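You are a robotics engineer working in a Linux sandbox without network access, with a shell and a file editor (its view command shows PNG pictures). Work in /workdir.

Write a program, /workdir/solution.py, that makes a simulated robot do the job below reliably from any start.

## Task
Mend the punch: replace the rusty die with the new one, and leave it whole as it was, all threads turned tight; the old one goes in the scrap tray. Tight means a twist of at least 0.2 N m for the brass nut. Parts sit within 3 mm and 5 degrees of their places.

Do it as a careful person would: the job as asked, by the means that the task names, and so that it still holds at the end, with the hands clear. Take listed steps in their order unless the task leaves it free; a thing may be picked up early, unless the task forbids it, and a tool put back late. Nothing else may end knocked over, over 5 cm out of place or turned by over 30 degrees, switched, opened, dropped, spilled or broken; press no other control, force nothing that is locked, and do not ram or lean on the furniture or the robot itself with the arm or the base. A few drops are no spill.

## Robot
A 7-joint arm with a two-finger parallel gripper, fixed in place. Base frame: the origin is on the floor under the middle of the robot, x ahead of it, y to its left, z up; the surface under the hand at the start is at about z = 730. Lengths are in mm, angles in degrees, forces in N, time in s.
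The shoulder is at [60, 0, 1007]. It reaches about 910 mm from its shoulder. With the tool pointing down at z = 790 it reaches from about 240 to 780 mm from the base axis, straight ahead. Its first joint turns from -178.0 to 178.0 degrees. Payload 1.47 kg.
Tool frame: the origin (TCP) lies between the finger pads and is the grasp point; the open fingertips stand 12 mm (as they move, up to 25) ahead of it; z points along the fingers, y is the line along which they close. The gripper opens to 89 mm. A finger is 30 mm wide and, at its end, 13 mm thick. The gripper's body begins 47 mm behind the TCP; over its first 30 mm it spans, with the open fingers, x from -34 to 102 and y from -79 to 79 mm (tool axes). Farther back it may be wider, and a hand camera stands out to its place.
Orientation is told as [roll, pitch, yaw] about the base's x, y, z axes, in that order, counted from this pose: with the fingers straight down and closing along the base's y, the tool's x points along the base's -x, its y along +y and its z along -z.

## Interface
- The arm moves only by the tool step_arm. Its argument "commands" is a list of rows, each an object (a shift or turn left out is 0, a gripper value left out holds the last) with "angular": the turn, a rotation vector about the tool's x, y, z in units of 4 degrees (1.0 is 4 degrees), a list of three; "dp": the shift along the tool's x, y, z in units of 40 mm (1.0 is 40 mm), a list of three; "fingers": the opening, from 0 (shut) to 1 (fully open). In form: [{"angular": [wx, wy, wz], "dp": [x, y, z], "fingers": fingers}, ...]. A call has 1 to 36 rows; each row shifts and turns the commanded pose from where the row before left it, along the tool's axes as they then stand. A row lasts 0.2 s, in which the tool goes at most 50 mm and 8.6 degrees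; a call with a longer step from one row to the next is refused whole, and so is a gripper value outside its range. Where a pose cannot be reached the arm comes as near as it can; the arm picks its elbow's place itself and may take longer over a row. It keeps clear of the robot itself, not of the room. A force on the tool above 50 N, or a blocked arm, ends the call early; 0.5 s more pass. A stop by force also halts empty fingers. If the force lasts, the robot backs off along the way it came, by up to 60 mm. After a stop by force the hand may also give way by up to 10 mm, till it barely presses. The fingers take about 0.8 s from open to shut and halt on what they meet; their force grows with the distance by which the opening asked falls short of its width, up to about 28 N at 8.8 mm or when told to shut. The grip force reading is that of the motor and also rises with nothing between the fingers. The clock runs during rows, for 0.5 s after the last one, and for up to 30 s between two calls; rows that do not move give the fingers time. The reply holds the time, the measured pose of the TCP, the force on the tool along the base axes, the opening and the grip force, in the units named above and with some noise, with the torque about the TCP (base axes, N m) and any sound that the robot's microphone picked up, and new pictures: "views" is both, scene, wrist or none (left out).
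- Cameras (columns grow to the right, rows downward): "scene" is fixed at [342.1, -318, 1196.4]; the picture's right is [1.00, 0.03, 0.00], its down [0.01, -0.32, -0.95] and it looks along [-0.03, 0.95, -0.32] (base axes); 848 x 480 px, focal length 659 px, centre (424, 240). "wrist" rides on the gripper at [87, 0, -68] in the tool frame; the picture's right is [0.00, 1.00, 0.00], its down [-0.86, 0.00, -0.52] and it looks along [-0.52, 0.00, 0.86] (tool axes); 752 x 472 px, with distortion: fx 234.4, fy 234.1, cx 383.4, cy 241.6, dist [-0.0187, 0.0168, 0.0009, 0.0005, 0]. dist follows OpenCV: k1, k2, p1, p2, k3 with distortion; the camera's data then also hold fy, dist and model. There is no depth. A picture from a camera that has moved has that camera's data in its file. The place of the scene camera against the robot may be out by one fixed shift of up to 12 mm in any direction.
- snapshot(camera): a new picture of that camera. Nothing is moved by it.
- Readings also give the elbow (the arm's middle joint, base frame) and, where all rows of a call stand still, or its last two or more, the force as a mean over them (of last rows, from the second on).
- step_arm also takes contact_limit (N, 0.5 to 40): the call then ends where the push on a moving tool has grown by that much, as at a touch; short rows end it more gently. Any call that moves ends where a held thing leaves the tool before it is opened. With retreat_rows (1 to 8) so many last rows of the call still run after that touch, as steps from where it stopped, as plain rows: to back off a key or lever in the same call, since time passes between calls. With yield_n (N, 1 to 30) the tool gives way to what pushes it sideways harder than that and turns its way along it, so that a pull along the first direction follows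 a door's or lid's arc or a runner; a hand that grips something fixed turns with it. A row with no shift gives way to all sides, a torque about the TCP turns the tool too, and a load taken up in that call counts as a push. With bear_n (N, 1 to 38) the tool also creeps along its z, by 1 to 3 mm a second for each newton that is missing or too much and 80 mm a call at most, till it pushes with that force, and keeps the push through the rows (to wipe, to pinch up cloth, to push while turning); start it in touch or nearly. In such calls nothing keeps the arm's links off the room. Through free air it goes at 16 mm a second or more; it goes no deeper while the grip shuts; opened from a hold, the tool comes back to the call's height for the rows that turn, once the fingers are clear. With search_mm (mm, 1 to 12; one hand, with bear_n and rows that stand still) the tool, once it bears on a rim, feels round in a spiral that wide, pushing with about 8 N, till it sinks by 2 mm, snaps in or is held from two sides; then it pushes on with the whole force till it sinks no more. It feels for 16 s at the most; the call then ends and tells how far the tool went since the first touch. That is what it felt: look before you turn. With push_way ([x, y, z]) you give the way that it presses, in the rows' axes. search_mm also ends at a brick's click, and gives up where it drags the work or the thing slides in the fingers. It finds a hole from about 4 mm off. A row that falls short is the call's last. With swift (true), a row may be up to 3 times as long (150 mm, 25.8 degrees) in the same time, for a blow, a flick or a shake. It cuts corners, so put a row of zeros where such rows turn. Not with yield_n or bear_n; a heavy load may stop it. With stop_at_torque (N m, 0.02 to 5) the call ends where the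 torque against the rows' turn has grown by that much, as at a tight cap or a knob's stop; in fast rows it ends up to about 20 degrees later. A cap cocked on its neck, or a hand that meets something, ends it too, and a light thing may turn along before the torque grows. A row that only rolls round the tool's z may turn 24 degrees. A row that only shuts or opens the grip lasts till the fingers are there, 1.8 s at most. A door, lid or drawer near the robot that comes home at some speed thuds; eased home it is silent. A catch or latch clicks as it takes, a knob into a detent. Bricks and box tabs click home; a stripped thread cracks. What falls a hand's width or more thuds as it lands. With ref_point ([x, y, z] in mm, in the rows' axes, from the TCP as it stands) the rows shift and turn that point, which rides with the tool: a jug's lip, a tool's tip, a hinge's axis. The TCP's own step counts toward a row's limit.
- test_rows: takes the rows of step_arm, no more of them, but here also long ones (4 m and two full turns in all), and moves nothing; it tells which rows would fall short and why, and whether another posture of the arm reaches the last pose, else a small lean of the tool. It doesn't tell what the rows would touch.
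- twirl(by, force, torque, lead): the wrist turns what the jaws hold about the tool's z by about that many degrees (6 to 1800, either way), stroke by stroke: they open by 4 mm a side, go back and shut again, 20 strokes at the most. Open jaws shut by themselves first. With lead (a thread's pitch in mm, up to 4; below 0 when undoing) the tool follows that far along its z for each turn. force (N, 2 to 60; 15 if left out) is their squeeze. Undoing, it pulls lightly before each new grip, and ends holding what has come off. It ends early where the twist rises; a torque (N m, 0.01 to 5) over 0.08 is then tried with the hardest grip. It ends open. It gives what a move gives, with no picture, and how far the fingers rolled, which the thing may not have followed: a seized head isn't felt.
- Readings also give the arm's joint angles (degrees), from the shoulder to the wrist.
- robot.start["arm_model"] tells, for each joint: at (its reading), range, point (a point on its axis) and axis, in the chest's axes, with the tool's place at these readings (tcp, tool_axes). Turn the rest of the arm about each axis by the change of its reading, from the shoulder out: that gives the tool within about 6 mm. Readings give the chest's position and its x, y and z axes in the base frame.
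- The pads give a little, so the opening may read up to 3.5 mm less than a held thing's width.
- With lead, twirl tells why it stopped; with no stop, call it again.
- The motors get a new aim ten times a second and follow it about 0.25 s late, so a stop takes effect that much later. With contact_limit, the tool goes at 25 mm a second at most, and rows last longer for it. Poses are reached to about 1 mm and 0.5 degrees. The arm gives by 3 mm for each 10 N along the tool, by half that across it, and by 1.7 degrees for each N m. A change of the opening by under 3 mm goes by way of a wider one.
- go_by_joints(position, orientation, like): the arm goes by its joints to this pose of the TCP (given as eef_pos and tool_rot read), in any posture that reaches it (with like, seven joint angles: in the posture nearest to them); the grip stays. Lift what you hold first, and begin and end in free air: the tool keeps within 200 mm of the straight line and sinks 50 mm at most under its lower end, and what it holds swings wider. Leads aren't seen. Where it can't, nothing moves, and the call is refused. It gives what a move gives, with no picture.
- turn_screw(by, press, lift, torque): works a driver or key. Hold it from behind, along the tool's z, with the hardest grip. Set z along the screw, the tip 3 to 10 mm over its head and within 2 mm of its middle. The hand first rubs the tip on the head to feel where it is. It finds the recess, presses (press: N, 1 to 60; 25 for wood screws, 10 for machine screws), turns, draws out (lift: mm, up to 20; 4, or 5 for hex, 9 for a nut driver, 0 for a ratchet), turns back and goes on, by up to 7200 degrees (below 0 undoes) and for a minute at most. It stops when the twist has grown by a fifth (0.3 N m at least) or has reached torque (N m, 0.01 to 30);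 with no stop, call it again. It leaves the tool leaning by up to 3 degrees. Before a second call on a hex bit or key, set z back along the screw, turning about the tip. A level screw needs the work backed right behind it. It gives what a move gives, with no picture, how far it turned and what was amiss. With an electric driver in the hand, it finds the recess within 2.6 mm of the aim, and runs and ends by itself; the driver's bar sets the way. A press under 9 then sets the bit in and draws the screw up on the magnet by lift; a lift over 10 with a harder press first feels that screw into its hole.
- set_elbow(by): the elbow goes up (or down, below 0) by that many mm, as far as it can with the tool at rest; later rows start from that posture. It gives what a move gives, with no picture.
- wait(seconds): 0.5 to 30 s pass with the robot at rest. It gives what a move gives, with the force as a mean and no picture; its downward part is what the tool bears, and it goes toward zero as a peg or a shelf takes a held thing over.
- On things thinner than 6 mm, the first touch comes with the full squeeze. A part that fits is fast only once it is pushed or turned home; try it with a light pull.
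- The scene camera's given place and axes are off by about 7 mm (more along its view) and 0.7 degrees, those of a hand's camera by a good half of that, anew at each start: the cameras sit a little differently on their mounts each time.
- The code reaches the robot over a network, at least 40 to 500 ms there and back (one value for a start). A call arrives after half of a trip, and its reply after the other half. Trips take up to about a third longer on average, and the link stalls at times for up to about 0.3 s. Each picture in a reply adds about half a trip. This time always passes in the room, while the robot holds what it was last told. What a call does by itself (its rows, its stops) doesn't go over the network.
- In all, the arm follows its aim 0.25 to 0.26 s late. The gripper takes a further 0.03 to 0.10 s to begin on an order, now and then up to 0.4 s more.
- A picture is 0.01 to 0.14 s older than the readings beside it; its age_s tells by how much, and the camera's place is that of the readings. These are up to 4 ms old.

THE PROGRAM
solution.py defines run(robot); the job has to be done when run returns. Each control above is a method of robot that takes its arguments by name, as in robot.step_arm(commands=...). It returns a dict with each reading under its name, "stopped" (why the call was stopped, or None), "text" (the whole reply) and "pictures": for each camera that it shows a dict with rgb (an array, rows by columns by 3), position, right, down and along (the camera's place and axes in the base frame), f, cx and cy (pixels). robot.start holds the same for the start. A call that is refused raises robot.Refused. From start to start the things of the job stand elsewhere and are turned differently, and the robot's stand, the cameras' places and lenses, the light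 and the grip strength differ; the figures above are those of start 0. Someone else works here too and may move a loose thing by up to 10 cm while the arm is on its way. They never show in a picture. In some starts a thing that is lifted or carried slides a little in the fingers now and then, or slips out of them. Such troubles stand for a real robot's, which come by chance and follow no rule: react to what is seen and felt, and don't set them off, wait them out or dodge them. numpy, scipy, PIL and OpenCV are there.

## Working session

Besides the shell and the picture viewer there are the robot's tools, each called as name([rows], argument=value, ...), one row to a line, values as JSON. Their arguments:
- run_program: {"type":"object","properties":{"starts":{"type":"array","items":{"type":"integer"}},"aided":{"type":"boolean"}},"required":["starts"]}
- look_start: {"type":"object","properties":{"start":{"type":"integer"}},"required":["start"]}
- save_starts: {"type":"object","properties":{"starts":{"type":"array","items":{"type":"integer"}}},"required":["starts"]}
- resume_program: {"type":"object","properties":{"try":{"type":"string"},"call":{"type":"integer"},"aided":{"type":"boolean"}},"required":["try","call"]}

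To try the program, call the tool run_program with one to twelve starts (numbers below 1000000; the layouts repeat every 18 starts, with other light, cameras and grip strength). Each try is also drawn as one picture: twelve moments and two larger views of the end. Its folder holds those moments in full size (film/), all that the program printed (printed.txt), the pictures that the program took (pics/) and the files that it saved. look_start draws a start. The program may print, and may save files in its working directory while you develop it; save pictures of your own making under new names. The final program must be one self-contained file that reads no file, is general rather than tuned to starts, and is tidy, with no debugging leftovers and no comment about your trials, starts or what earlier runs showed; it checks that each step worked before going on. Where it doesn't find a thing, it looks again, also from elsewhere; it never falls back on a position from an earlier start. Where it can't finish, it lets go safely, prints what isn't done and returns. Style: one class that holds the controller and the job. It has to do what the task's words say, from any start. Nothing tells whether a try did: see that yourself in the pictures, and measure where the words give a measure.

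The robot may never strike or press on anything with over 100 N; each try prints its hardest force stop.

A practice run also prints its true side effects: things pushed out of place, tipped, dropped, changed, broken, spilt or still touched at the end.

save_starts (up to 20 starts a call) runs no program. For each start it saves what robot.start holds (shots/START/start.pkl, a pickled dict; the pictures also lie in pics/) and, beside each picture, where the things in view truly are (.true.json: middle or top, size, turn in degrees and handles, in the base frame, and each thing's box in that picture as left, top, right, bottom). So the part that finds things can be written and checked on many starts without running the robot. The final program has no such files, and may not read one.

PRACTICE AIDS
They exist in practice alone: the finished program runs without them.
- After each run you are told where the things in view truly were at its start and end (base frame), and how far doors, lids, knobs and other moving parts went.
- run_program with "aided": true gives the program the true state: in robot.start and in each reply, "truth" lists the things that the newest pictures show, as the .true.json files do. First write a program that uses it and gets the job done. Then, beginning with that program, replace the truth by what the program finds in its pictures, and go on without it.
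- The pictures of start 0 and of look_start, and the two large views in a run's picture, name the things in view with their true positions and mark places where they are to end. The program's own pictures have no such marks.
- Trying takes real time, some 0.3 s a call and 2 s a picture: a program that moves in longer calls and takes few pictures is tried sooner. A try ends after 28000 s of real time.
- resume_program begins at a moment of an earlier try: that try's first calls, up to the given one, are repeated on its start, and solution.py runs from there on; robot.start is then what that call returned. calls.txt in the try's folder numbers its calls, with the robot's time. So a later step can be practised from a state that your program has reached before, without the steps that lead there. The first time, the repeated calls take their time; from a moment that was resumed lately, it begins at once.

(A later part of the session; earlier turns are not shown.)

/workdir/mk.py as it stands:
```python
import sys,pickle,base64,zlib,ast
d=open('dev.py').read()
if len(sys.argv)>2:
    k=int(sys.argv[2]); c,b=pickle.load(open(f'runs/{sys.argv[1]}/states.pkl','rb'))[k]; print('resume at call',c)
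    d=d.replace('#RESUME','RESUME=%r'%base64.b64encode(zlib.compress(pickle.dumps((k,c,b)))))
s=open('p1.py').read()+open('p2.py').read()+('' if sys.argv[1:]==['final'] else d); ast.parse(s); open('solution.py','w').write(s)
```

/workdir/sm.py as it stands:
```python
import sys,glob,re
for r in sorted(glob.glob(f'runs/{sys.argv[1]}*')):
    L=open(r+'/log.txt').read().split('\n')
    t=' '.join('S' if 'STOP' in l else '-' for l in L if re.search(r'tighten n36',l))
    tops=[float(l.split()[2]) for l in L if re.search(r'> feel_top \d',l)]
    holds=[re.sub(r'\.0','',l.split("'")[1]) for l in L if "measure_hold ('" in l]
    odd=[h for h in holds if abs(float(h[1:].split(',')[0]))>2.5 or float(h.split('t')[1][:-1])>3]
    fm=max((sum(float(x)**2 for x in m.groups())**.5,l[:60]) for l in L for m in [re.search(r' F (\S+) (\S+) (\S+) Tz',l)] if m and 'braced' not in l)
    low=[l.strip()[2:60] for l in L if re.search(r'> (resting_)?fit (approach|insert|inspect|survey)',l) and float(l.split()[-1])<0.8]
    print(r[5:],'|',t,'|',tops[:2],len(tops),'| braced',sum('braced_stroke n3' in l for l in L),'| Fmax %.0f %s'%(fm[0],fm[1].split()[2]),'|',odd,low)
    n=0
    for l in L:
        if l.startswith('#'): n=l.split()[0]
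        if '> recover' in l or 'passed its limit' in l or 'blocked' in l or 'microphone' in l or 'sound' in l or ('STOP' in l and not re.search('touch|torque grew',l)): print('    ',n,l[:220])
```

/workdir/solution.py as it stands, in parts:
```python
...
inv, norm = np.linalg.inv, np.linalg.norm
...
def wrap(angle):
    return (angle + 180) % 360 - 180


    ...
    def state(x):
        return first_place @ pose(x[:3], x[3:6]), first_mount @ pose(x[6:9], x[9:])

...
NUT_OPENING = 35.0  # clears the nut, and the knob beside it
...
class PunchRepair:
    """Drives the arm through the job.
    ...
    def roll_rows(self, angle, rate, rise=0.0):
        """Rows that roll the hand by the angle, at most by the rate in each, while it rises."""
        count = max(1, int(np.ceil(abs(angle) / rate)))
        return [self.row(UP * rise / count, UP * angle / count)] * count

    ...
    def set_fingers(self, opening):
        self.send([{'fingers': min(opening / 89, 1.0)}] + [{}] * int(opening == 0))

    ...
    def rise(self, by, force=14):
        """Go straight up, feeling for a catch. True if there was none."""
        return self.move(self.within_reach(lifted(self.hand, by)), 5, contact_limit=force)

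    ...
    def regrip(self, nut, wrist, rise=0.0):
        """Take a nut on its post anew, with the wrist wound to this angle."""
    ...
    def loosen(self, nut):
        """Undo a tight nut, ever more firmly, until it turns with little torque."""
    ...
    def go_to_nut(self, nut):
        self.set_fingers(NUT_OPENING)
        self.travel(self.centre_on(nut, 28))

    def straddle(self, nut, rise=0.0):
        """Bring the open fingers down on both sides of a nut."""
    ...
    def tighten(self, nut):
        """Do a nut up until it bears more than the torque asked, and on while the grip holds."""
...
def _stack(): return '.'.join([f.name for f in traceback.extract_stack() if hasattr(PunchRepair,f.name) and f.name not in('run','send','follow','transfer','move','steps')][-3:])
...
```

run_program(starts=[210,211,212,213,214,215,216,217,218,219,220,221], aided=true)

```text
start 210: the program ran to its end; ended at 1072 s after 611 calls; force stops 0; side effects: none; picture: runs/043_start210/film.png
truly, at the start (base frame, mm): die middle [286.0, 609.0, 739.0], turned 112.0 degrees; stripper pad middle [198.0, 467.0, 777.0], turned -45.0 degrees; punch head middle [198.0, 467.0, 795.0], turned -45.0 degrees; brass nut middle [163.0, 502.0, 803.0], turned -45.0 degrees; brass nut middle [233.0, 431.0, 803.0], turned -45.0 degrees; rusty die middle [198.0, 467.0, 761.0], turned -45.0 degrees
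truly, at the end (base frame, mm): die middle [198.0, 467.0, 761.0], turned -45.0 degrees; stripper pad middle [198.0, 467.0, 777.0], turned -45.0 degrees; punch head middle [198.0, 466.0, 795.0], turned -45.0 degrees; brass nut middle [163.0, 502.0, 803.0], turned -121.0 degrees; brass nut middle [233.0, 431.0, 803.0], turned -103.0 degrees; rusty die middle [99.0, 722.0, 743.0], turned 45.0 degrees; scrap tray middle [99.0, 721.0, 745.0], turned -45.0 degrees; leaflet middle [420.0, 738.0, 863.0], turned -36.0 degrees
The punch has its new die, and the rusty one is in the scrap tray.

start 211: the program ran to its end; ended at 1081 s after 634 calls; force stops 0; side effects: none; picture: runs/043_start211/film.png
truly, at the start (base frame, mm): die middle [350.0, 171.0, 739.0], turned 73.0 degrees; stripper pad middle [269.0, 396.0, 777.0], turned -45.0 degrees; punch head middle [269.0, 396.0, 795.0], turned -45.0 degrees; brass nut middle [233.0, 431.0, 803.0], turned -45.0 degrees; brass nut middle [304.0, 361.0, 803.0], turned -45.0 degrees; rusty die middle [269.0, 396.0, 761.0], turned -45.0 degrees; scrap tray top [170.0, 651.0, 734.0], turned -45.0 degrees; leaflet middle [448.0, 719.0, 863.0], turned -52.0 degrees
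truly, at the end (base frame, mm): die middle [269.0, 397.0, 761.0], turned -45.0 degrees; stripper pad middle [269.0, 396.0, 777.0], turned -45.0 degrees; punch head middle [268.0, 396.0, 795.0], turned -45.0 degrees; brass nut middle [233.0, 431.0, 803.0], turned -154.0 degrees; brass nut middle [304.0, 361.0, 803.0], turned 56.0 degrees; rusty die middle [170.0, 652.0, 743.0], turned 45.0 degrees; scrap tray top [170.0, 651.0, 734.0], turned -45.0 degrees; scrap tray middle [170.0, 651.0, 745.0], turned -45.0 degrees; leaflet middle [448.0, 719.0, 863.0], turned -52.0 degrees
Trying again: the new die needs a better grip.
The punch has its new die, and the rusty one is in the scrap tray.

start 212: the program ran to its end; ended at 1011 s after 630 calls; force stops 0; side effects: none; picture: runs/043_start212/film.png
truly, at the start (base frame, mm): die middle [497.0, 460.0, 739.0], turned -28.0 degrees; stripper pad middle [304.0, 502.0, 777.0], turned -45.0 degrees; punch head middle [304.0, 502.0, 795.0], turned -45.0 degrees; brass nut middle [269.0, 537.0, 803.0], turned -45.0 degrees; brass nut middle [339.0, 467.0, 803.0], turned -45.0 degrees; rusty die middle [304.0, 502.0, 761.0], turned -45.0 degrees; scrap tray top [205.0, 757.0, 734.0], turned -45.0 degrees
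truly, at the end (base frame, mm): die middle [304.0, 502.0, 761.0], turned -44.0 degrees; stripper pad middle [303.0, 502.0, 777.0], turned -45.0 degrees; punch head middle [303.0, 502.0, 795.0], turned -45.0 degrees; brass nut middle [269.0, 537.0, 803.0], turned -132.0 degrees; brass nut middle [339.0, 467.0, 803.0], turned -140.0 degrees; rusty die middle [206.0, 753.0, 743.0], turned 46.0 degrees; scrap tray top [205.0, 757.0, 734.0], turned -45.0 degrees; leaflet middle [544.0, 705.0, 863.0], turned -52.0 degrees; scrap tray middle [205.0, 757.0, 745.0], turned -45.0 degrees
The punch has its new die, and the rusty one is in the scrap tray.

start 213: the program ran to its end; ended at 1006 s after 617 calls; force stops 0; side effects: none; picture: runs/043_start213/film.png
truly, at the start (base frame, mm): die middle [382.0, 280.0, 739.0], turned -155.0 degrees; stripper pad middle [233.0, 502.0, 777.0], turned -45.0 degrees; punch head middle [233.0, 502.0, 795.0], turned -45.0 degrees; brass nut middle [198.0, 537.0, 803.0], turned -45.0 degrees; brass nut middle [269.0, 467.0, 803.0], turned -45.0 degrees; rusty die middle [233.0, 502.0, 761.0], turned -45.0 degrees; scrap tray top [134.0, 757.0, 734.0], turned -45.0 degrees; scrap tray middle [134.0, 757.0, 745.0], turned -45.0 degrees
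truly, at the end (base frame, mm): die middle [233.0, 502.0, 761.0], turned -45.0 degrees; stripper pad middle [234.0, 502.0, 777.0], turned -45.0 degrees; punch head middle [233.0, 502.0, 795.0], turned -45.0 degrees; brass nut middle [198.0, 537.0, 803.0], turned 46.0 degrees; brass nut middle [269.0, 467.0, 803.0], turned -111.0 degrees; rusty die middle [134.0, 756.0, 743.0], turned 44.0 degrees; scrap tray top [134.0, 757.0, 734.0], turned -45.0 degrees; scrap tray middle [134.0, 757.0, 745.0], turned -45.0 degrees; leaflet middle [542.0, 706.0, 863.0], turned -40.0 degrees
The punch has its new die, and the rusty one is in the scrap tray.

start 214: the program ran to its end; ended at 1094 s after 646 calls; force stops 0; side effects: none; picture: runs/043_start214/film.png
truly, at the start (base frame, mm): die middle [488.0, -33.0, 739.0], turned 80.0 degrees; stripper pad middle [420.0, 190.0, 777.0], turned -90.0 degrees; punch head middle [420.0, 190.0, 795.0], turned -90.0 degrees; brass nut middle [420.0, 240.0, 803.0], turned -90.0 degrees; brass nut middle [420.0, 140.0, 803.0], turned -90.0 degrees; rusty die middle [420.0, 190.0, 761.0], turned -90.0 degrees; scrap tray top [530.0, 440.0, 734.0], turned -90.0 degrees; scrap tray middle [530.0, 440.0, 745.0], turned -90.0 degrees
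truly, at the end (base frame, mm): die middle [420.0, 190.0, 761.0], turned -90.0 degrees; stripper pad middle [420.0, 189.0, 777.0], turned -90.0 degrees; punch head middle [420.0, 190.0, 795.0], turned -90.0 degrees; brass nut middle [420.0, 240.0, 803.0], turned 178.0 degrees; brass nut middle [420.0, 140.0, 803.0], turned -97.0 degrees; rusty die middle [530.0, 439.0, 743.0], turned -180.0 degrees; scrap tray top [530.0, 440.0, 734.0], turned -90.0 degrees; leaflet middle [651.0, 90.0, 863.0], turned -85.0 degrees; scrap tray middle [530.0, 440.0, 745.0], turned -90.0 degrees
The punch has its new die, and the rusty one is in the scrap tray.

start 215: the program ran to its end; ended at 1150 s after 639 calls; force stops 0; side effects: none; picture: runs/043_start215/film.png
truly, at the start (base frame, mm): die middle [594.0, 463.0, 739.0], turned -118.0 degrees; stripper pad middle [269.0, 537.0, 777.0], turned -45.0 degrees; punch head middle [269.0, 537.0, 795.0], turned -45.0 degrees; brass nut middle [233.0, 573.0, 803.0], turned -45.0 degrees; brass nut middle [304.0, 502.0, 803.0], turned -45.0 degrees; rusty die middle [269.0, 537.0, 761.0], turned -45.0 degrees; scrap tray top [170.0, 792.0, 734.0], turned -45.0 degrees; scrap tray middle [170.0, 792.0, 745.0], turned -45.0 degrees
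truly, at the end (base frame, mm): die middle [269.0, 537.0, 761.0], turned -45.0 degrees; stripper pad middle [268.0, 538.0, 777.0], turned -45.0 degrees; punch head middle [268.0, 537.0, 795.0], turned -45.0 degrees; brass nut middle [233.0, 573.0, 803.0], turned 125.0 degrees; brass nut middle [304.0, 502.0, 803.0], turned -84.0 degrees; rusty die middle [175.0, 801.0, 743.0], turned 42.0 degrees; scrap tray top [170.0, 792.0, 734.0], turned -45.0 degrees; scrap tray middle [170.0, 792.0, 745.0], turned -45.0 degrees; leaflet middle [461.0, 815.0, 863.0], turned -30.0 degrees
Trying again: the nut slipped out of the fingers.
The punch has its new die, and the rusty one is in the scrap tray.

start 216: the program ran to its end; ended at 1018 s after 586 calls; force stops 0; side effects: none; picture: runs/043_start216/film.png
truly, at the start (base frame, mm): die middle [464.0, 469.0, 739.0], turned -152.0 degrees; stripper pad middle [304.0, 431.0, 777.0], turned -45.0 degrees; punch head middle [304.0, 431.0, 795.0], turned -45.0 degrees; brass nut middle [269.0, 467.0, 803.0], turned -45.0 degrees; brass nut middle [339.0, 396.0, 803.0], turned -45.0 degrees; rusty die middle [304.0, 431.0, 761.0], turned -45.0 degrees; scrap tray top [205.0, 686.0, 734.0], turned -45.0 degrees
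truly, at the end (base frame, mm): die middle [304.0, 431.0, 761.0], turned -45.0 degrees; stripper pad middle [304.0, 432.0, 777.0], turned -45.0 degrees; punch head middle [304.0, 431.0, 795.0], turned -45.0 degrees; brass nut middle [269.0, 467.0, 803.0], turned 54.0 degrees; brass nut middle [339.0, 396.0, 803.0], turned -97.0 degrees; rusty die middle [204.0, 684.0, 743.0], turned 45.0 degrees; scrap tray top [205.0, 686.0, 734.0], turned -45.0 degrees; leaflet middle [579.0, 583.0, 863.0], turned -47.0 degrees; scrap tray middle [205.0, 686.0, 745.0], turned -45.0 degrees
The punch has its new die, and the rusty one is in the scrap tray.

start 217: the program ran to its end; ended at 1411 s after 739 calls; force stops 0; side effects: none; picture: runs/043_start217/film.png
truly, at the start (base frame, mm): die middle [387.0, 403.0, 739.0], turned 139.0 degrees; stripper pad middle [198.0, 537.0, 777.0], turned -45.0 degrees; punch head middle [198.0, 537.0, 795.0], turned -45.0 degrees; brass nut middle [163.0, 573.0, 803.0], turned -45.0 degrees; brass nut middle [233.0, 502.0, 803.0], turned -45.0 degrees; rusty die middle [198.0, 537.0, 761.0], turned -45.0 degrees; scrap tray top [302.0, 623.0, 734.0], turned -130.0 degrees
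truly, at the end (base frame, mm): die middle [198.0, 538.0, 761.0], turned -45.0 degrees; stripper pad middle [198.0, 538.0, 777.0], turned -45.0 degrees; punch head middle [197.0, 537.0, 795.0], turned -45.0 degrees; brass nut middle [163.0, 573.0, 803.0], turned -112.0 degrees; brass nut middle [233.0, 502.0, 803.0], turned -74.0 degrees; rusty die middle [304.0, 624.0, 743.0], turned -39.0 degrees; scrap tray top [302.0, 623.0, 734.0], turned -130.0 degrees; scrap tray middle [302.0, 623.0, 745.0], turned -130.0 degrees; leaflet middle [482.0, 773.0, 863.0], turned -40.0 degrees
Trying again: the nut slipped out of the fingers.
Trying again: the rusty die slipped out of the fingers.
Trying again: the nut needs a better grip.
The punch has its new die, and the rusty one is in the scrap tray.

start 218: the program ran to its end; ended at 994 s after 619 calls; force stops 0; side effects: none; picture: runs/043_start218/film.png
truly, at the start (base frame, mm): die middle [340.0, 408.0, 739.0], turned -115.0 degrees; stripper pad middle [163.0, 502.0, 777.0], turned -45.0 degrees; punch head middle [163.0, 502.0, 795.0], turned -45.0 degrees; brass nut middle [127.0, 537.0, 803.0], turned -45.0 degrees; brass nut middle [198.0, 467.0, 803.0], turned -45.0 degrees; rusty die middle [163.0, 502.0, 761.0], turned -45.0 degrees; scrap tray top [63.0, 757.0, 734.0], turned -45.0 degrees
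truly, at the end (base frame, mm): die middle [162.0, 502.0, 761.0], turned -45.0 degrees; stripper pad middle [162.0, 502.0, 777.0], turned -45.0 degrees; punch head middle [162.0, 502.0, 795.0], turned -45.0 degrees; brass nut middle [127.0, 537.0, 803.0], turned -77.0 degrees; brass nut middle [198.0, 467.0, 803.0], turned -163.0 degrees; rusty die middle [65.0, 760.0, 743.0], turned -136.0 degrees; scrap tray top [63.0, 757.0, 734.0], turned -45.0 degrees; leaflet middle [416.0, 669.0, 863.0], turned -56.0 degrees; scrap tray middle [63.0, 757.0, 745.0], turned -45.0 degrees
The punch has its new die, and the rusty one is in the scrap tray.

start 219: the program ran to its end; ended at 987 s after 600 calls; force stops 0; side effects: none; picture: runs/043_start219/film.png
truly, at the start (base frame, mm): die middle [529.0, 530.0, 739.0], turned -103.0 degrees; stripper pad middle [339.0, 537.0, 777.0], turned -45.0 degrees; punch head middle [339.0, 537.0, 795.0], turned -45.0 degrees; brass nut middle [304.0, 573.0, 803.0], turned -45.0 degrees; brass nut middle [375.0, 502.0, 803.0], turned -45.0 degrees; rusty die middle [339.0, 537.0, 761.0], turned -45.0 degrees; scrap tray top [240.0, 792.0, 734.0], turned -45.0 degrees
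truly, at the end (base frame, mm): die middle [339.0, 538.0, 761.0], turned -45.0 degrees; stripper pad middle [339.0, 538.0, 777.0], turned -45.0 degrees; punch head middle [339.0, 538.0, 795.0], turned -45.0 degrees; brass nut middle [304.0, 573.0, 803.0], turned -126.0 degrees; brass nut middle [375.0, 502.0, 803.0], turned -116.0 degrees; rusty die middle [239.0, 798.0, 743.0], turned -135.0 degrees; scrap tray top [240.0, 792.0, 734.0], turned -45.0 degrees; scrap tray middle [240.0, 792.0, 745.0], turned -45.0 degrees; leaflet middle [496.0, 851.0, 863.0], turned -58.0 degrees
The punch has its new die, and the rusty one is in the scrap tray.

start 220: the program ran to its end; ended at 1203 s after 592 calls; force stops 0; side effects: none; picture: runs/043_start220/film.png
truly, at the start (base frame, mm): die middle [282.0, 573.0, 739.0], turned 150.0 degrees; stripper pad middle [127.0, 537.0, 777.0], turned -45.0 degrees; punch head middle [127.0, 537.0, 795.0], turned -45.0 degrees; brass nut middle [92.0, 573.0, 803.0], turned -45.0 degrees; brass nut middle [163.0, 502.0, 803.0], turned -45.0 degrees; rusty die middle [127.0, 537.0, 761.0], turned -45.0 degrees; scrap tray top [28.0, 792.0, 734.0], turned -45.0 degrees
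truly, at the end (base frame, mm): die middle [128.0, 537.0, 761.0], turned -45.0 degrees; stripper pad middle [127.0, 538.0, 777.0], turned -45.0 degrees; punch head middle [127.0, 537.0, 795.0], turned -45.0 degrees; brass nut middle [92.0, 573.0, 803.0], turned 27.0 degrees; brass nut middle [163.0, 502.0, 803.0], turned -125.0 degrees; rusty die middle [26.0, 800.0, 743.0], turned 44.0 degrees; scrap tray top [28.0, 792.0, 734.0], turned -45.0 degrees; scrap tray middle [28.0, 792.0, 745.0], turned -45.0 degrees; leaflet middle [296.0, 896.0, 863.0], turned -44.0 degrees
The punch has its new die, and the rusty one is in the scrap tray.

start 221: the program ran to its end; ended at 1164 s after 598 calls; force stops 0; side effects: none; picture: runs/043_start221/film.png
truly, at the start (base frame, mm): die middle [519.0, 403.0, 739.0], turned 50.0 degrees; stripper pad middle [304.0, 431.0, 777.0], turned -45.0 degrees; punch head middle [304.0, 431.0, 795.0], turned -45.0 degrees; brass nut middle [269.0, 467.0, 803.0], turned -45.0 degrees; brass nut middle [339.0, 396.0, 803.0], turned -45.0 degrees; rusty die middle [304.0, 431.0, 761.0], turned -45.0 degrees
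truly, at the end (base frame, mm): die middle [304.0, 432.0, 761.0], turned -45.0 degrees; stripper pad middle [304.0, 431.0, 777.0], turned -45.0 degrees; punch head middle [304.0, 431.0, 795.0], turned -45.0 degrees; brass nut middle [269.0, 467.0, 803.0], turned 55.0 degrees; brass nut middle [339.0, 396.0, 803.0], turned -59.0 degrees; rusty die middle [208.0, 686.0, 743.0], turned -135.0 degrees; scrap tray middle [205.0, 686.0, 745.0], turned -45.0 degrees; leaflet middle [596.0, 634.0, 863.0], turned -41.0 degrees
The punch has its new die, and the rusty one is in the scrap tray.
```

```bash
cd /workdir; for r in runs/043_*; do echo $r; grep PROBE $r/log.txt | sed 's/\.0 / /g'; done; python sm.py 043
```

```text
runs/043_start210
PROBE 0:0.03:-122 2:-0.05:-122 3:-0.12:-122 5:-0.13:-122 6:-0.12:-122 8:-0.05:-122 9:0.11:-122 11:0.06:-122 12:-0.03:-122 14:0.08:-122 15:0.06:-122 16:0.03:-122 18:-0.13:-122 19:-0.36:-121.0
PROBE -0:0.00:-106 1:-0.10:-105 3:-0.09:-105 4:-0.14:-105 6:-0.09:-104 7:-0.12:-104 9:-0.06:-104 10:0.02:-103 12:-0.05:-103 13:-0.08:-103 15:-0.06:-103 16:-0.05:-103 18:-0.08:-103 19:-0.02:-103.0
runs/043_start211
PROBE 0:0.11:-155 1:-0.27:-155 3:-0.31:-155 4:-0.07:-155 5:-0.16:-155 7:-0.26:-154 9:-0.09:-154 10:-0.26:-154 11:-0.15:-154 13:-0.21:-154 15:-0.01:-154 16:-0.14:-154 18:-0.16:-154 19:0.11:-154.0
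PROBE -0:-0.06:37 1:-0.17:38 3:-0.25:39 4:-0.19:41 6:-0.24:42 7:-0.12:44 9:-0.09:45 10:-0.07:47 12:-0.09:48 13:-0.09:50 15:-0.07:51 16:-0.07:53 18:-0.11:54 19:-0.08:55.0
runs/043_start212
PROBE 0:0.03:-134 1:0.03:-134 3:0.04:-134 4:0.02:-134 6:-0.07:-134 7:0.06:-134 9:-0.13:-134 10:-0.13:-134 11:-0.22:-134 13:-0.12:-133 15:-0.16:-133 16:-0.28:-133 18:-0.09:-133 19:-0.01:-132.0
PROBE 0:0.01:-142 1:-0.18:-142 2:-0.12:-141 4:-0.13:-141 6:-0.12:-141 7:-0.06:-141 8:-0.13:-140 10:-0.08:-140 12:-0.06:-140 13:-0.02:-140 15:-0.06:-140 16:-0.10:-140 18:-0.01:-140 19:0.06:-140.0
runs/043_start213
PROBE 0:0.09:44 1:-0.01:44 3:-0.01:44 5:-0.13:44 6:-0.08:44 7:-0.20:44 9:-0.30:44 10:-0.18:44 12:-0.33:45 13:-0.24:45 15:-0.10:45 16:-0.01:45 18:-0.13:45 19:-0.04:45.0
PROBE 0:-0.12:-113 1:-0.10:-113 2:-0.17:-112 4:-0.12:-112 6:-0.08:-112 7:0.01:-112 9:-0.09:-111 10:-0.07:-111 12:-0.11:-111 13:-0.02:-111 15:-0.01:-111 16:-0.02:-111 18:-0.04:-111 19:0.03:-111.0
runs/043_start214
PROBE 0:0.11:176 1:-0.18:176 3:-0.09:176 4:-0.10:176 6:-0.25:177 7:-0.09:177 9:-0.24:177 10:-0.18:177 12:-0.10:177 13:-0.16:177 15:-0.02:178 16:-0.05:178 18:0.07:178 20:-0.13:178.0
PROBE 0:0.00:-101 1:-0.04:-101 3:-0.09:-100 5:-0.05:-100 6:0.02:-100 8:0.05:-100 9:0.07:-100 10:0.02:-100 12:-0.04:-100 14:-0.13:-100 15:-0.11:-100 16:-0.09:-99 18:-0.07:-99 19:-0.09:-97.0
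runs/043_start215
PROBE 0:0.02:124 1:-0.18:125 3:-0.24:125 4:-0.14:125 6:-0.13:125 7:-0.07:125 9:-0.19:125 10:-0.03:125 12:0.00:125 13:-0.07:125 15:-0.12:125 17:-0.04:125 18:-0.08:125 19:0.07:125.0
PROBE 0:-0.04:-89 1:-0.07:-89 3:-0.07:-88 4:-0.04:-88 6:-0.04:-88 7:-0.05:-88 9:-0.06:-88 11:0.00:-88 12:-0.07:-88 13:-0.11:-88 15:-0.19:-87 16:-0.23:-87 18:-0.17:-86 19:-0.15:-84.0
runs/043_start216
PROBE -0:-0.19:53 1:-0.23:53 3:-0.13:53 4:-0.24:53 6:-0.01:53 7:-0.23:54 9:-0.21:54 10:-0.19:54 12:-0.15:54 13:-0.03:54 15:0.03:54 16:-0.10:54 18:-0.07:54 19:-0.07:54.0
PROBE 0:-0.10:-116 1:-0.30:-114 3:-0.14:-113 4:-0.13:-112 6:-0.29:-110 7:-0.22:-109 9:-0.12:-108 11:-0.27:-106 12:-0.17:-105 14:-0.21:-103 15:-0.14:-102 16:-0.19:-100 18:-0.09:-99 19:-0.04:-97.0
runs/043_start217
PROBE 0:0.13:-113 1:-0.14:-113 3:-0.19:-113 4:-0.23:-113 6:-0.10:-113 7:-0.07:-112 9:-0.16:-112 10:0.05:-112 12:0.12:-112 13:0.08:-112 15:0.08:-112 16:0.02:-112 18:-0.12:-112 19:0.03:-112.0
PROBE 0:0.03:-76 1:-0.10:-76 3:-0.09:-76 4:-0.09:-75 6:-0.12:-75 7:-0.04:-75 9:-0.16:-75 10:-0.10:-75 12:-0.06:-75 13:0.00:-74 15:0.07:-74 16:0.00:-74 18:0.10:-74 19:-0.14:-74.0
runs/043_start218
PROBE 0:-0.03:-78 1:-0.21:-78 2:-0.26:-78 4:-0.25:-78 5:0.01:-78 7:-0.15:-77 9:-0.07:-77 10:0.05:-77 12:-0.04:-77 13:-0.12:-77 15:-0.07:-77 16:0.25:-77 18:0.01:-77 19:-0.13:-77.0
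PROBE 0:0.06:-172 1:-0.08:-172 3:-0.05:-172 4:-0.05:-172 6:-0.02:-172 7:-0.19:-172 9:-0.16:-171 10:-0.03:-171 11:-0.19:-170 13:-0.15:-169 15:-0.14:-167 16:-0.29:-166 18:-0.28:-165 19:-0.18:-163.0
runs/043_start219
PROBE 0:-0.05:-127 1:-0.09:-127 3:-0.10:-127 4:-0.07:-127 6:-0.02:-127 7:-0.01:-127 9:-0.03:-127 10:0.05:-127 12:-0.05:-127 14:-0.06:-127 15:0.03:-127 16:-0.09:-126 18:-0.04:-126 19:-0.14:-126.0
PROBE 0:-0.08:-117 1:-0.17:-117 3:-0.07:-117 4:-0.06:-117 6:-0.06:-116 7:-0.12:-116 9:-0.01:-116 10:0.00:-116 12:0.05:-116 13:-0.03:-116 15:0.04:-116 16:0.12:-116 18:-0.07:-116 19:0.00:-116.0
runs/043_start220
PROBE -0:-0.09:24 1:-0.08:25 2:-0.23:25 4:-0.17:25 6:-0.14:25 7:-0.13:26 8:-0.23:26 10:-0.15:26 11:-0.10:26 13:-0.20:26 14:-0.18:26 16:-0.11:27 18:0.00:27 19:0.06:27.0
PROBE 0:0.03:-127 1:-0.03:-127 3:-0.12:-127 4:-0.11:-127 6:0.01:-127 7:-0.05:-126 9:-0.05:-126 10:-0.07:-126 12:-0.05:-126 13:0.00:-126 15:-0.05:-126 16:-0.05:-126 18:-0.01:-126 19:-0.07:-125.0
runs/043_start221
PROBE -0:-0.25:54 1:-0.24:54 3:-0.13:54 4:-0.08:54 6:-0.04:55 7:-0.04:55 9:-0.11:55 10:-0.17:55 12:-0.07:55 13:0.08:55 15:-0.09:55 16:-0.06:55 18:-0.10:55 19:-0.05:55.0
PROBE -0:-0.02:-62 1:-0.12:-62 2:-0.06:-61 4:-0.13:-61 6:-0.12:-61 7:-0.08:-60 9:-0.09:-60 10:-0.12:-60 12:-0.10:-59 13:-0.08:-59 15:-0.08:-59 16:-0.09:-59 18:-0.03:-59 19:-0.08:-59.0
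043_start210 | S S S S | [106.0, 106.1] 10 | braced 2 | Fmax 6 take_off.unscrew | [] []
043_start211 | - S - S S S | [105.9, 106.1] 8 | braced 1 | Fmax 8 screw_on | [] []
     #262   > recover the new die needs a better grip
     #299 #299 515.4 insert.push_home n3 (0.5,0.1,49.2|-0.1,t0.4) F 0.23 -2.17 2.73 Tz -0.01 w 50.1 q13 62 0 q7 -72 STOP row 3: it sank and bears again, or is held from two sides
     #319 #319 549.8 insert.push_home n3 (2.0,-0.0,63.3|-0.3,t0.5) F 0.78 -0.83 2.2 Tz 0.02 w 50.1 q13 56 6 q7 -71 STOP row 3: it sank and bears again, or is held from two sides
     #340 #340 597.9 insert.push_home n3 (-0.7,-0.0,78.3|0.8,t0.3) F 0.88 -0.2 3.55 Tz -0.12 w 44.1 q13 53 9 q7 -71 STOP row 3: it sank and bears again, or is held from two sides
043_start212 | - S - S S S | [106.1, 106.0] 10 | braced 1 | Fmax 7 screw_on | [] []
     #325 #325 539.9 screw_on.push_home n3 (-50.3,-0.4,100.2|89.8,t0.5) F -0.33 0.1 2.96 Tz 0.0 w 26.2 q13 51 21 q7 -147 STOP row 3: it sank and bears again, or is held from two sides
043_start213 | - S - S S S | [106.0, 106.2] 10 | braced 1 | Fmax 6 take_off.loosen | [] []
043_start214 | - S - S S S | [106.1, 106.2] 10 | braced 3 | Fmax 6 n6 | [] []
043_start215 | - S - S - S S | [106.2, 106.3] 10 | braced 1 | Fmax 6 screw_on | [] ['resting_fit approach (-68.7,-103.0,0.0|92.8,t0.0) 0.0']
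     #315 #315 560.1 screw_on.travel n15 (-7.7,-52.5,122.1|120.1,t0.0) F -0.1 -0.3 -0.2 Tz 0.02 w 0.0 q13 95 -25 q7 168 STOP row 10: the held thing left the tool
     #317   > recover the nut slipped out of the fingers
043_start216 | - S - S S S | [106.0, 106.1] 9 | braced 1 | Fmax 6 screw_on | [] []
043_start217 | S S S S | [106.0, 106.1] 10 | braced 1 | Fmax 7 take_off.unscrew | [] ['resting_fit approach (0.3,1.2,21.8|0.4,t3.2) 0.76']
     #117 #117 188.5 park.hover.travel n14 (-51.0,-1.1,123.3|102.1,t0.4) F -0.6 0.9 0.3 Tz 0.01 w 0.0 q13 50 36 q7 -143 STOP row 1: the held thing left the tool
     #119   > recover the nut slipped out of the fingers
     #322 #322 629.5 pick.lift_clear.rise n3 (1.1,-1.0,64.0|-0.0,t0.2) F -0.6 0.6 2.0 Tz 0.01 w 0.1 q13 71 5 q7 -57 STOP row 3: the held thing left the tool
     #324   > recover the rusty die slipped out of the fingers
     #417   > recover the nut needs a better grip
043_start218 | - S - S S S | [106.0, 106.2] 9 | braced 1 | Fmax 5 n6 | [] ['resting_fit approach (69.8,-102.0,0.0|86.3,t0.0) 0.0']
     #330 #330 537.4 screw_on.push_home n3 (-50.0,-0.8,100.5|95.4,t0.7) F 1.23 -0.45 2.15 Tz 0.01 w 26.5 q13 58 28 q7 -136 STOP row 3: it sank and bears again, or is held from two sides
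043_start219 | - S S S S | [106.1, 106.1] 10 | braced 1 | Fmax 7 screw_on | [] []
     #274 #274 459.4 insert.push_home n3 (0.6,0.5,64.6|-0.3,t0.6) F -0.32 -0.88 1.87 Tz -0.03 w 50.0 q13 48 18 q7 -63 STOP row 3: it sank and bears again, or is held from two sides
043_start220 | S - S S S | [105.8, 106.0] 9 | braced 1 | Fmax 7 screw_on | [] []
043_start221 | - S - S S S | [106.2, 106.2] 9 | braced 1 | Fmax 6 screw_on | [] []
```

```bash
cd /workdir && for s in 211 216 218; do echo == $s; grep "tighten n\|tighten.regrip.set_f\|_probe\|inspect.regrip.set" runs/043_start$s/log.txt | grep -v "go_to_nut\|settle\|lower" | cut -c1-190 | head -24; done; sed -n '/^#6[12][0-9]/p' runs/043_start211/log.txt | cut -c1-170 | head -30
```

```text
== 211
#519 871.9 tighten.regrip.set_fingers n2 (-49.5,0.4,93.4|27.7,t0.5) F -0.3 -1.71 0.27 Tz -0.02 w 26.8 q13 29 40 q7 -84 
#520 879.7 tighten_nuts.tighten n36 (-49.7,-0.2,92.8|-80.1,t0.2) F -0.4 0.8 -0.6 Tz -0.01 w 26.6 q13 43 25 q7 19 
#524 884.3 tighten.regrip.set_fingers n2 (-50.5,-0.5,93.5|28.9,t0.1) F 0.06 -0.54 0.55 Tz 0.0 w 27.1 q13 28 41 q7 -85 
#525 889.0 tighten_nuts.tighten n36 (-50.6,-0.0,93.3|-4.0,t0.2) F -0.2 2.0 -0.2 Tz -0.08 w 27.1 q13 33 36 q7 -54 STOP row 12: the torque grew by the amount asked
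#526 892.8 tighten_nuts.tighten n12 (-50.3,0.3,92.4|-39.6,t0.1) F 1.8 3.5 -5.7 Tz 0.23 w 26.3 q13 38 31 q7 -19 
#539 909.5 tighten.regrip.set_fingers n2 (49.9,-0.2,93.3|14.8,t0.2) F 0.25 0.58 0.11 Tz -0.02 w 26.7 q13 24 32 q7 -88 
#540 917.3 tighten_nuts.tighten n36 (50.5,-0.2,92.9|-92.8,t0.1) F 3.2 0.0 0.6 Tz 0.14 w 26.0 q13 32 24 q7 17 
#544 922.2 tighten.regrip.set_fingers n2 (50.0,-0.0,93.7|14.1,t0.4) F 0.05 0.06 0.21 Tz 0.01 w 26.8 q13 23 33 q7 -88 
#545 929.5 tighten_nuts.tighten n36 (50.2,0.1,92.7|-58.4,t0.1) F -1.3 1.1 0.3 Tz -0.17 w 25.9 q13 29 26 q7 -17 STOP row 26: the torque grew by the amount asked
#546 932.5 tighten_nuts.tighten n12 (50.4,0.5,92.4|-93.9,t0.3) F 1.6 0.5 0.4 Tz 0.26 w 26.9 q13 32 24 q7 18 
#559 949.0 tighten.regrip.set_fingers n2 (-49.8,-0.0,93.6|30.4,t0.1) F 1.09 0.71 0.07 Tz 0.02 w 26.5 q13 22 46 q7 -84 
#560 950.3 tighten_nuts.tighten n36 (-50.6,-0.6,92.9|23.7,t0.1) F 0.6 0.6 -0.6 Tz -0.15 w 26.1 q13 24 45 q7 -78 STOP row 4: the torque grew by the amount asked
#561 953.3 tighten_nuts.tighten n12 (-51.0,0.3,92.5|-11.3,t0.1) F 0.7 4.2 -0.8 Tz 0.3 w 26.5 q13 29 39 q7 -45 
#571 966.4 tighten.regrip.set_fingers n2 (49.6,-0.2,93.1|17.0,t0.4) F 0.21 -0.19 0.16 Tz 0.02 w 26.9 q13 16 40 q7 -90 
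#572 968.9 tighten_nuts.tighten n36 (49.8,-0.2,92.6|5.6,t0.8) F -1.1 0.6 -0.6 Tz -0.13 w 25.9 q13 17 38 q7 -79 STOP row 5: the torque grew by the amount asked
#573 971.9 tighten_nuts.tighten n12 (49.7,0.6,92.1|-29.8,t0.8) F 0.0 2.2 -0.4 Tz 0.29 w 26.8 q13 21 35 q7 -45 
== 216
#478 813.5 tighten.regrip.set_fingers n2 (-49.0,0.4,92.6|24.0,t0.4) F 0.6 0.57 0.2 Tz -0.03 w 27.0 q13 30 38 q7 -80 
#479 823.7 tighten_nuts.tighten n36 (-50.2,0.0,92.5|-83.9,t0.3) F -1.7 1.7 0.3 Tz 0.15 w 26.5 q13 47 20 q7 21 
#483 828.6 tighten.regrip.set_fingers n2 (-49.4,0.4,93.7|27.1,t0.3) F 0.13 1.21 0.08 Tz 0.0 w 26.9 q13 31 37 q7 -83 
#484 831.6 tighten_nuts.tighten n36 (-49.5,-0.1,92.7|2.4,t0.2) F -0.6 0.7 0.2 Tz -0.13 w 25.9 q13 35 33 q7 -60 STOP row 10: the torque grew by the amount asked
#485 834.6 tighten_nuts.tighten n12 (-49.9,-0.3,92.3|-33.2,t0.2) F -1.8 0.4 -0.1 Tz 0.06 w 26.4 q13 40 27 q7 -27 
#496 849.2 tighten.regrip.set_fingers n2 (50.3,-0.2,93.5|16.4,t0.1) F -0.52 -1.14 0.16 Tz -0.03 w 26.3 q13 23 32 q7 -87 
#497 857.1 tighten_nuts.tighten n36 (49.8,-0.7,93.0|-91.2,t0.1) F -3.0 -1.8 -0.3 Tz 0.16 w 26.3 q13 38 17 q7 16 
#501 862.3 tighten.regrip.set_fingers n2 (50.5,-0.5,93.2|14.5,t0.3) F 0.41 -1.49 0.96 Tz -0.02 w 26.9 q13 22 33 q7 -85 
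#502 867.5 tighten_nuts.tighten n36 (49.2,-0.3,92.7|-24.0,t0.3) F -1.5 -0.4 0.0 Tz -0.15 w 25.9 q13 28 28 q7 -49 STOP row 15: the torque grew by the amount asked
#503 870.5 tighten_nuts.tighten n12 (49.7,-0.1,92.3|-59.2,t0.4) F 1.1 -0.1 0.0 Tz 0.25 w 26.8 q13 33 22 q7 -15 
#513 884.5 tighten.regrip.set_fingers n2 (-49.9,0.2,93.5|29.6,t0.3) F 0.38 1.15 0.22 Tz -0.01 w 26.6 q13 28 40 q7 -83 
#514 886.1 tighten_nuts.tighten n36 (-50.4,-0.3,92.9|22.8,t0.1) F -0.5 0.2 -0.4 Tz -0.2 w 26.0 q13 29 39 q7 -77 STOP row 3: the torque grew by the amount asked
#515 889.3 tighten_nuts.tighten n12 (-50.1,0.1,92.5|-12.1,t0.1) F -1.6 -1.3 -0.4 Tz 0.22 w 26.5 q13 34 33 q7 -45 
#525 902.8 tighten.regrip.set_fingers n2 (50.4,0.0,93.6|18.9,t0.3) F -0.15 -0.3 0.41 Tz -0.1 w 26.9 q13 19 37 q7 -88 
#526 904.8 tighten_nuts.tighten n36 (50.3,-0.6,93.1|9.4,t0.3) F -0.3 0.1 -0.3 Tz -0.18 w 26.1 q13 21 35 q7 -79 STOP row 4: the torque grew by the amount asked
#527 908.1 tighten_nuts.tighten n12 (49.9,-0.5,92.3|-25.7,t0.4) F 0.8 1.2 0.1 Tz 0.17 w 26.1 q13 26 30 q7 -46 
== 218
#506 796.5 tighten.regrip.set_fingers n2 (-49.6,0.2,94.4|39.8,t0.3) F -0.06 -0.53 0.06 Tz 0.02 w 26.2 q13 52 34 q7 -78 
#507 804.3 tighten_nuts.tighten n36 (-49.8,0.2,94.0|-68.3,t0.2) F 0.6 0.3 0.5 Tz 0.01 w 26.2 q13 68 16 q7 22 
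#511 808.8 tighten.regrip.set_fingers n2 (-50.7,-1.0,93.3|43.9,t0.1) F -0.16 -0.02 -0.26 Tz 0.04 w 26.4 q13 52 35 q7 -81 
#512 813.0 tighten_nuts.tighten n36 (-51.0,-0.5,93.2|17.4,t0.2) F 0.2 0.6 0.0 Tz -0.08 w 26.4 q13 55 30 q7 -57 STOP row 10: the torque grew by the amount asked
#513 816.0 tighten_nuts.tighten n12 (-51.0,0.0,92.5|-18.3,t0.2) F 1.4 1.9 0.3 Tz 0.12 w 25.8 q13 61 24 q7 -24 
#523 829.5 tighten.regrip.set_fingers n2 (49.8,-0.1,93.2|35.8,t0.1) F -0.13 -0.92 0.31 Tz 0.01 w 26.7 q13 42 33 q7 -87 
#524 837.2 tighten_nuts.tighten n36 (50.3,-0.4,92.6|-71.7,t0.2) F -1.7 0.0 -0.3 Tz 0.19 w 25.8 q13 56 18 q7 15 
#528 841.9 tighten.regrip.set_fingers n2 (50.4,0.1,93.2|33.4,t0.1) F 0.01 -0.22 0.31 Tz 0.03 w 27.0 q13 43 31 q7 -85 
#529 848.0 tighten_nuts.tighten n36 (50.0,-0.0,92.7|-21.1,t0.1) F -0.5 -1.0 -0.3 Tz -0.23 w 26.1 q13 50 24 q7 -33 STOP row 20: the torque grew by the amount asked
#530 851.0 tighten_nuts.tighten n12 (49.7,0.3,92.2|-56.2,t0.4) F 2.6 1.3 0.4 Tz 0.29 w 26.7 q13 54 20 q7 0 
#543 866.8 tighten.regrip.set_fingers n2 (-50.4,-0.5,94.2|46.2,t0.4) F -0.01 -2.35 0.8 Tz -0.1 w 26.2 q13 47 40 q7 -82 
#544 868.0 tighten_nuts.tighten n36 (-49.8,0.4,94.1|40.8,t0.3) F -0.4 -2.5 1.1 Tz -0.15 w 25.7 q13 47 40 q7 -76 STOP row 4: the torque grew by the amount asked
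#545 871.0 tighten_nuts.tighten n12 (-50.0,0.4,94.0|5.9,t0.6) F -1.0 -3.1 0.2 Tz 0.35 w 27.1 q13 53 33 q7 -45 
#556 884.6 tighten.regrip.set_fingers n2 (50.6,0.1,93.2|38.8,t0.3) F 0.02 -0.06 0.36 Tz 0.04 w 26.6 q13 35 40 q7 -88 
#557 885.5 tighten_nuts.tighten n36 (50.5,0.1,93.0|37.8,t0.3) F -1.1 0.5 -0.6 Tz -0.18 w 26.6 q13 35 40 q7 -87 STOP row 2: the torque grew by the amount asked
#558 888.5 tighten_nuts.tighten n12 (51.3,-0.0,92.5|3.1,t0.2) F -0.1 -2.1 0.0 Tz 0.41 w 26.6 q13 40 34 q7 -54 
#610 1044.0 straddle.settle n1 (50.3,0.6,110.3|-75.5,t0.2) F -0.7 -0.7 0.7 Tz 0.05 w 34.7 q13 68 -12 q7 -5 
#611 1044.9 straddle.settle n1 (50.2,0.7,110.5|-75.5,t0.3) F -0.5 -0.2 -0.4 Tz 0.03 w 34.7 q13 68 -12 q7 -4 
#612 1045.8 straddle.settle n1 (48.8,0.1,111.2|-75.5,t0.2) F -0.3 0.4 0.4 Tz 0.0 w 34.7 q13 68 -12 q7 -5 
#613 1046.6 straddle.settle n1 (50.6,-0.0,109.4|-75.5,t0.2) F -0.2 0.0 -0.3 Tz -0.01 w 34.7 q13 67 -12 q7 -5 
#614 1048.0 straddle.lower n4 (49.9,-0.7,92.9|-75.4,t0.2) F -0.2 0.2 0.0 Tz -0.03 w 34.7 q13 67 -11 q7 -5 
#615 1048.8 regrip.let_go.set_fingers n1 (50.0,-0.8,93.1|-75.4,t0.3) F 0.0 0.15 -0.03 Tz 0.01 w 34.7 q13 67 -11 q7 -5 
#616 1049.8 regrip.wind n2 (49.5,-0.7,94.6|-110.7,t0.2) F 0.1 0.2 1.1 Tz 0.0 w 34.7 q13 69 -13 q7 30 
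#617 1050.6 regrip n1 (50.5,-1.4,93.2|-110.4,t0.3) F -0.1 0.6 0.0 Tz 0.02 w 34.7 q13 69 -13 q7 30 
#618 1052.0 regrip.set_fingers n2 (50.0,-1.2,93.2|-110.4,t0.3) F -0.66 1.08 0.1 Tz -0.01 w 26.5 q13 69 -13 q7 30 
#619 1053.5  n4 (50.0,-1.2,93.2|-110.5,t0.3) F -0.97 2.28 0.25 Tz -0.06 w 26.5 q13 69 -13 q7 30 
#620 1055.3  n6 (50.0,-1.2,93.2|-109.2,t0.2) F -2.85 0.66 0.95 Tz -0.17 w 26.5 q13 69 -12 q7 29 
#621 1057.2  n6 (50.0,-1.1,93.2|-107.9,t0.3) F -0.16 -1.51 0.86 Tz -0.25 w 26.5 q13 68 -12 q7 27 
#622 1059.0  n6 (50.0,-1.1,93.2|-106.3,t0.2) F -2.23 -1.59 0.77 Tz -0.19 w 26.5 q13 68 -12 q7 26 
#623 1060.9  n6 (50.2,-1.1,93.1|-104.9,t0.2) F -0.53 -0.44 0.18 Tz -0.24 w 26.5 q13 68 -12 q7 24 
#624 1062.8  n6 (50.2,-1.1,93.1|-103.3,t0.2) F -1.06 -0.74 2.8 Tz -0.12 w 26.5 q13 68 -12 q7 22 
#625 1064.7  n6 (50.2,-1.1,93.1|-101.7,t0.3) F 0.61 -0.38 0.44 Tz -0.09 w 26.5 q13 68 -12 q7 21 
#626 1066.5  n6 (50.2,-1.1,93.1|-100.1,t0.4) F -0.69 -0.94 2.29 Tz -0.07 w 26.5 q13 68 -12 q7 19 
#627 1068.4  n6 (50.3,-1.1,93.1|-98.8,t0.2) F -0.55 -0.67 2.84 Tz -0.09 w 26.5 q13 67 -11 q7 18 
#628 1070.3  n6 (50.3,-1.1,93.1|-97.1,t0.2) F 0.01 -0.51 2.75 Tz -0.09 w 26.5 q13 67 -11 q7 16 
#629 1072.2  n6 (50.3,-1.1,93.1|-95.6,t0.4) F -1.89 -1.5 3.87 Tz -0.07 w 26.5 q13 67 -11 q7 15 
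```

```bash
cd /workdir && cat > exp_curve.py <<'E'

def _curve(self):
    nut=self.nuts[1]; last=[None,0.0]
    def ang():
        self.send([{}],views='wrist')
        t=[t for t in self.state['truth'] if 'nut' in t['name'] and norm(np.array(t['centre'][:2])-nut.home[:2,3])<9]
        if t:
            if last[0] is not None: last[1]+=wrap(t[0]['yaw']-last[0])
            last[0]=t[0]['yaw']
        return last[1]
    def undo():
        self.loosen(nut); a=ang()
        while a<260:
            self.regrip(nut,110); self.send(self.roll_rows(min(100,265-a),10)); a=ang()
        return a
    self.go_to_nut(nut); ang(); self.straddle(nut)
    print('undone to',undo())
    for s in range(4):
        self.regrip(nut,-90); out=[]
        for k in range(8):
            self.send(self.roll_rows(-12,3)); t=self.state['torque'][2]; out.append('%.0f:%.2f'%(ang(),t))
        print(' '.join(out))
    for rep in range(2):
        self.regrip(nut,110); print('undone to',undo()); self.set_fingers(NUT_OPENING); self.rise(28)
        send=self.send; out=[]
        def spy(rows,**o):
            r=send(rows,**o)
            if len(rows) in (12,36) and 'tighten' in _stack().split('.')[-1]: t=self.state['torque'][2]; out.append('%s%.0f:%.2f'%('S'*(not r),ang(),t))
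            return r
        self.send=spy
        self.tighten(nut); self.tighten(nut); del self.send
        print('tighten',' '.join(out),'final',ang())
        self.go_to_nut(nut); self.straddle(nut)
PunchRepair.steps=lambda self:[('p',self.prepare),('c',lambda:_curve(self))]
E
python mk.py; cat exp_curve.py >> solution.py
```

```text
(no output)
```

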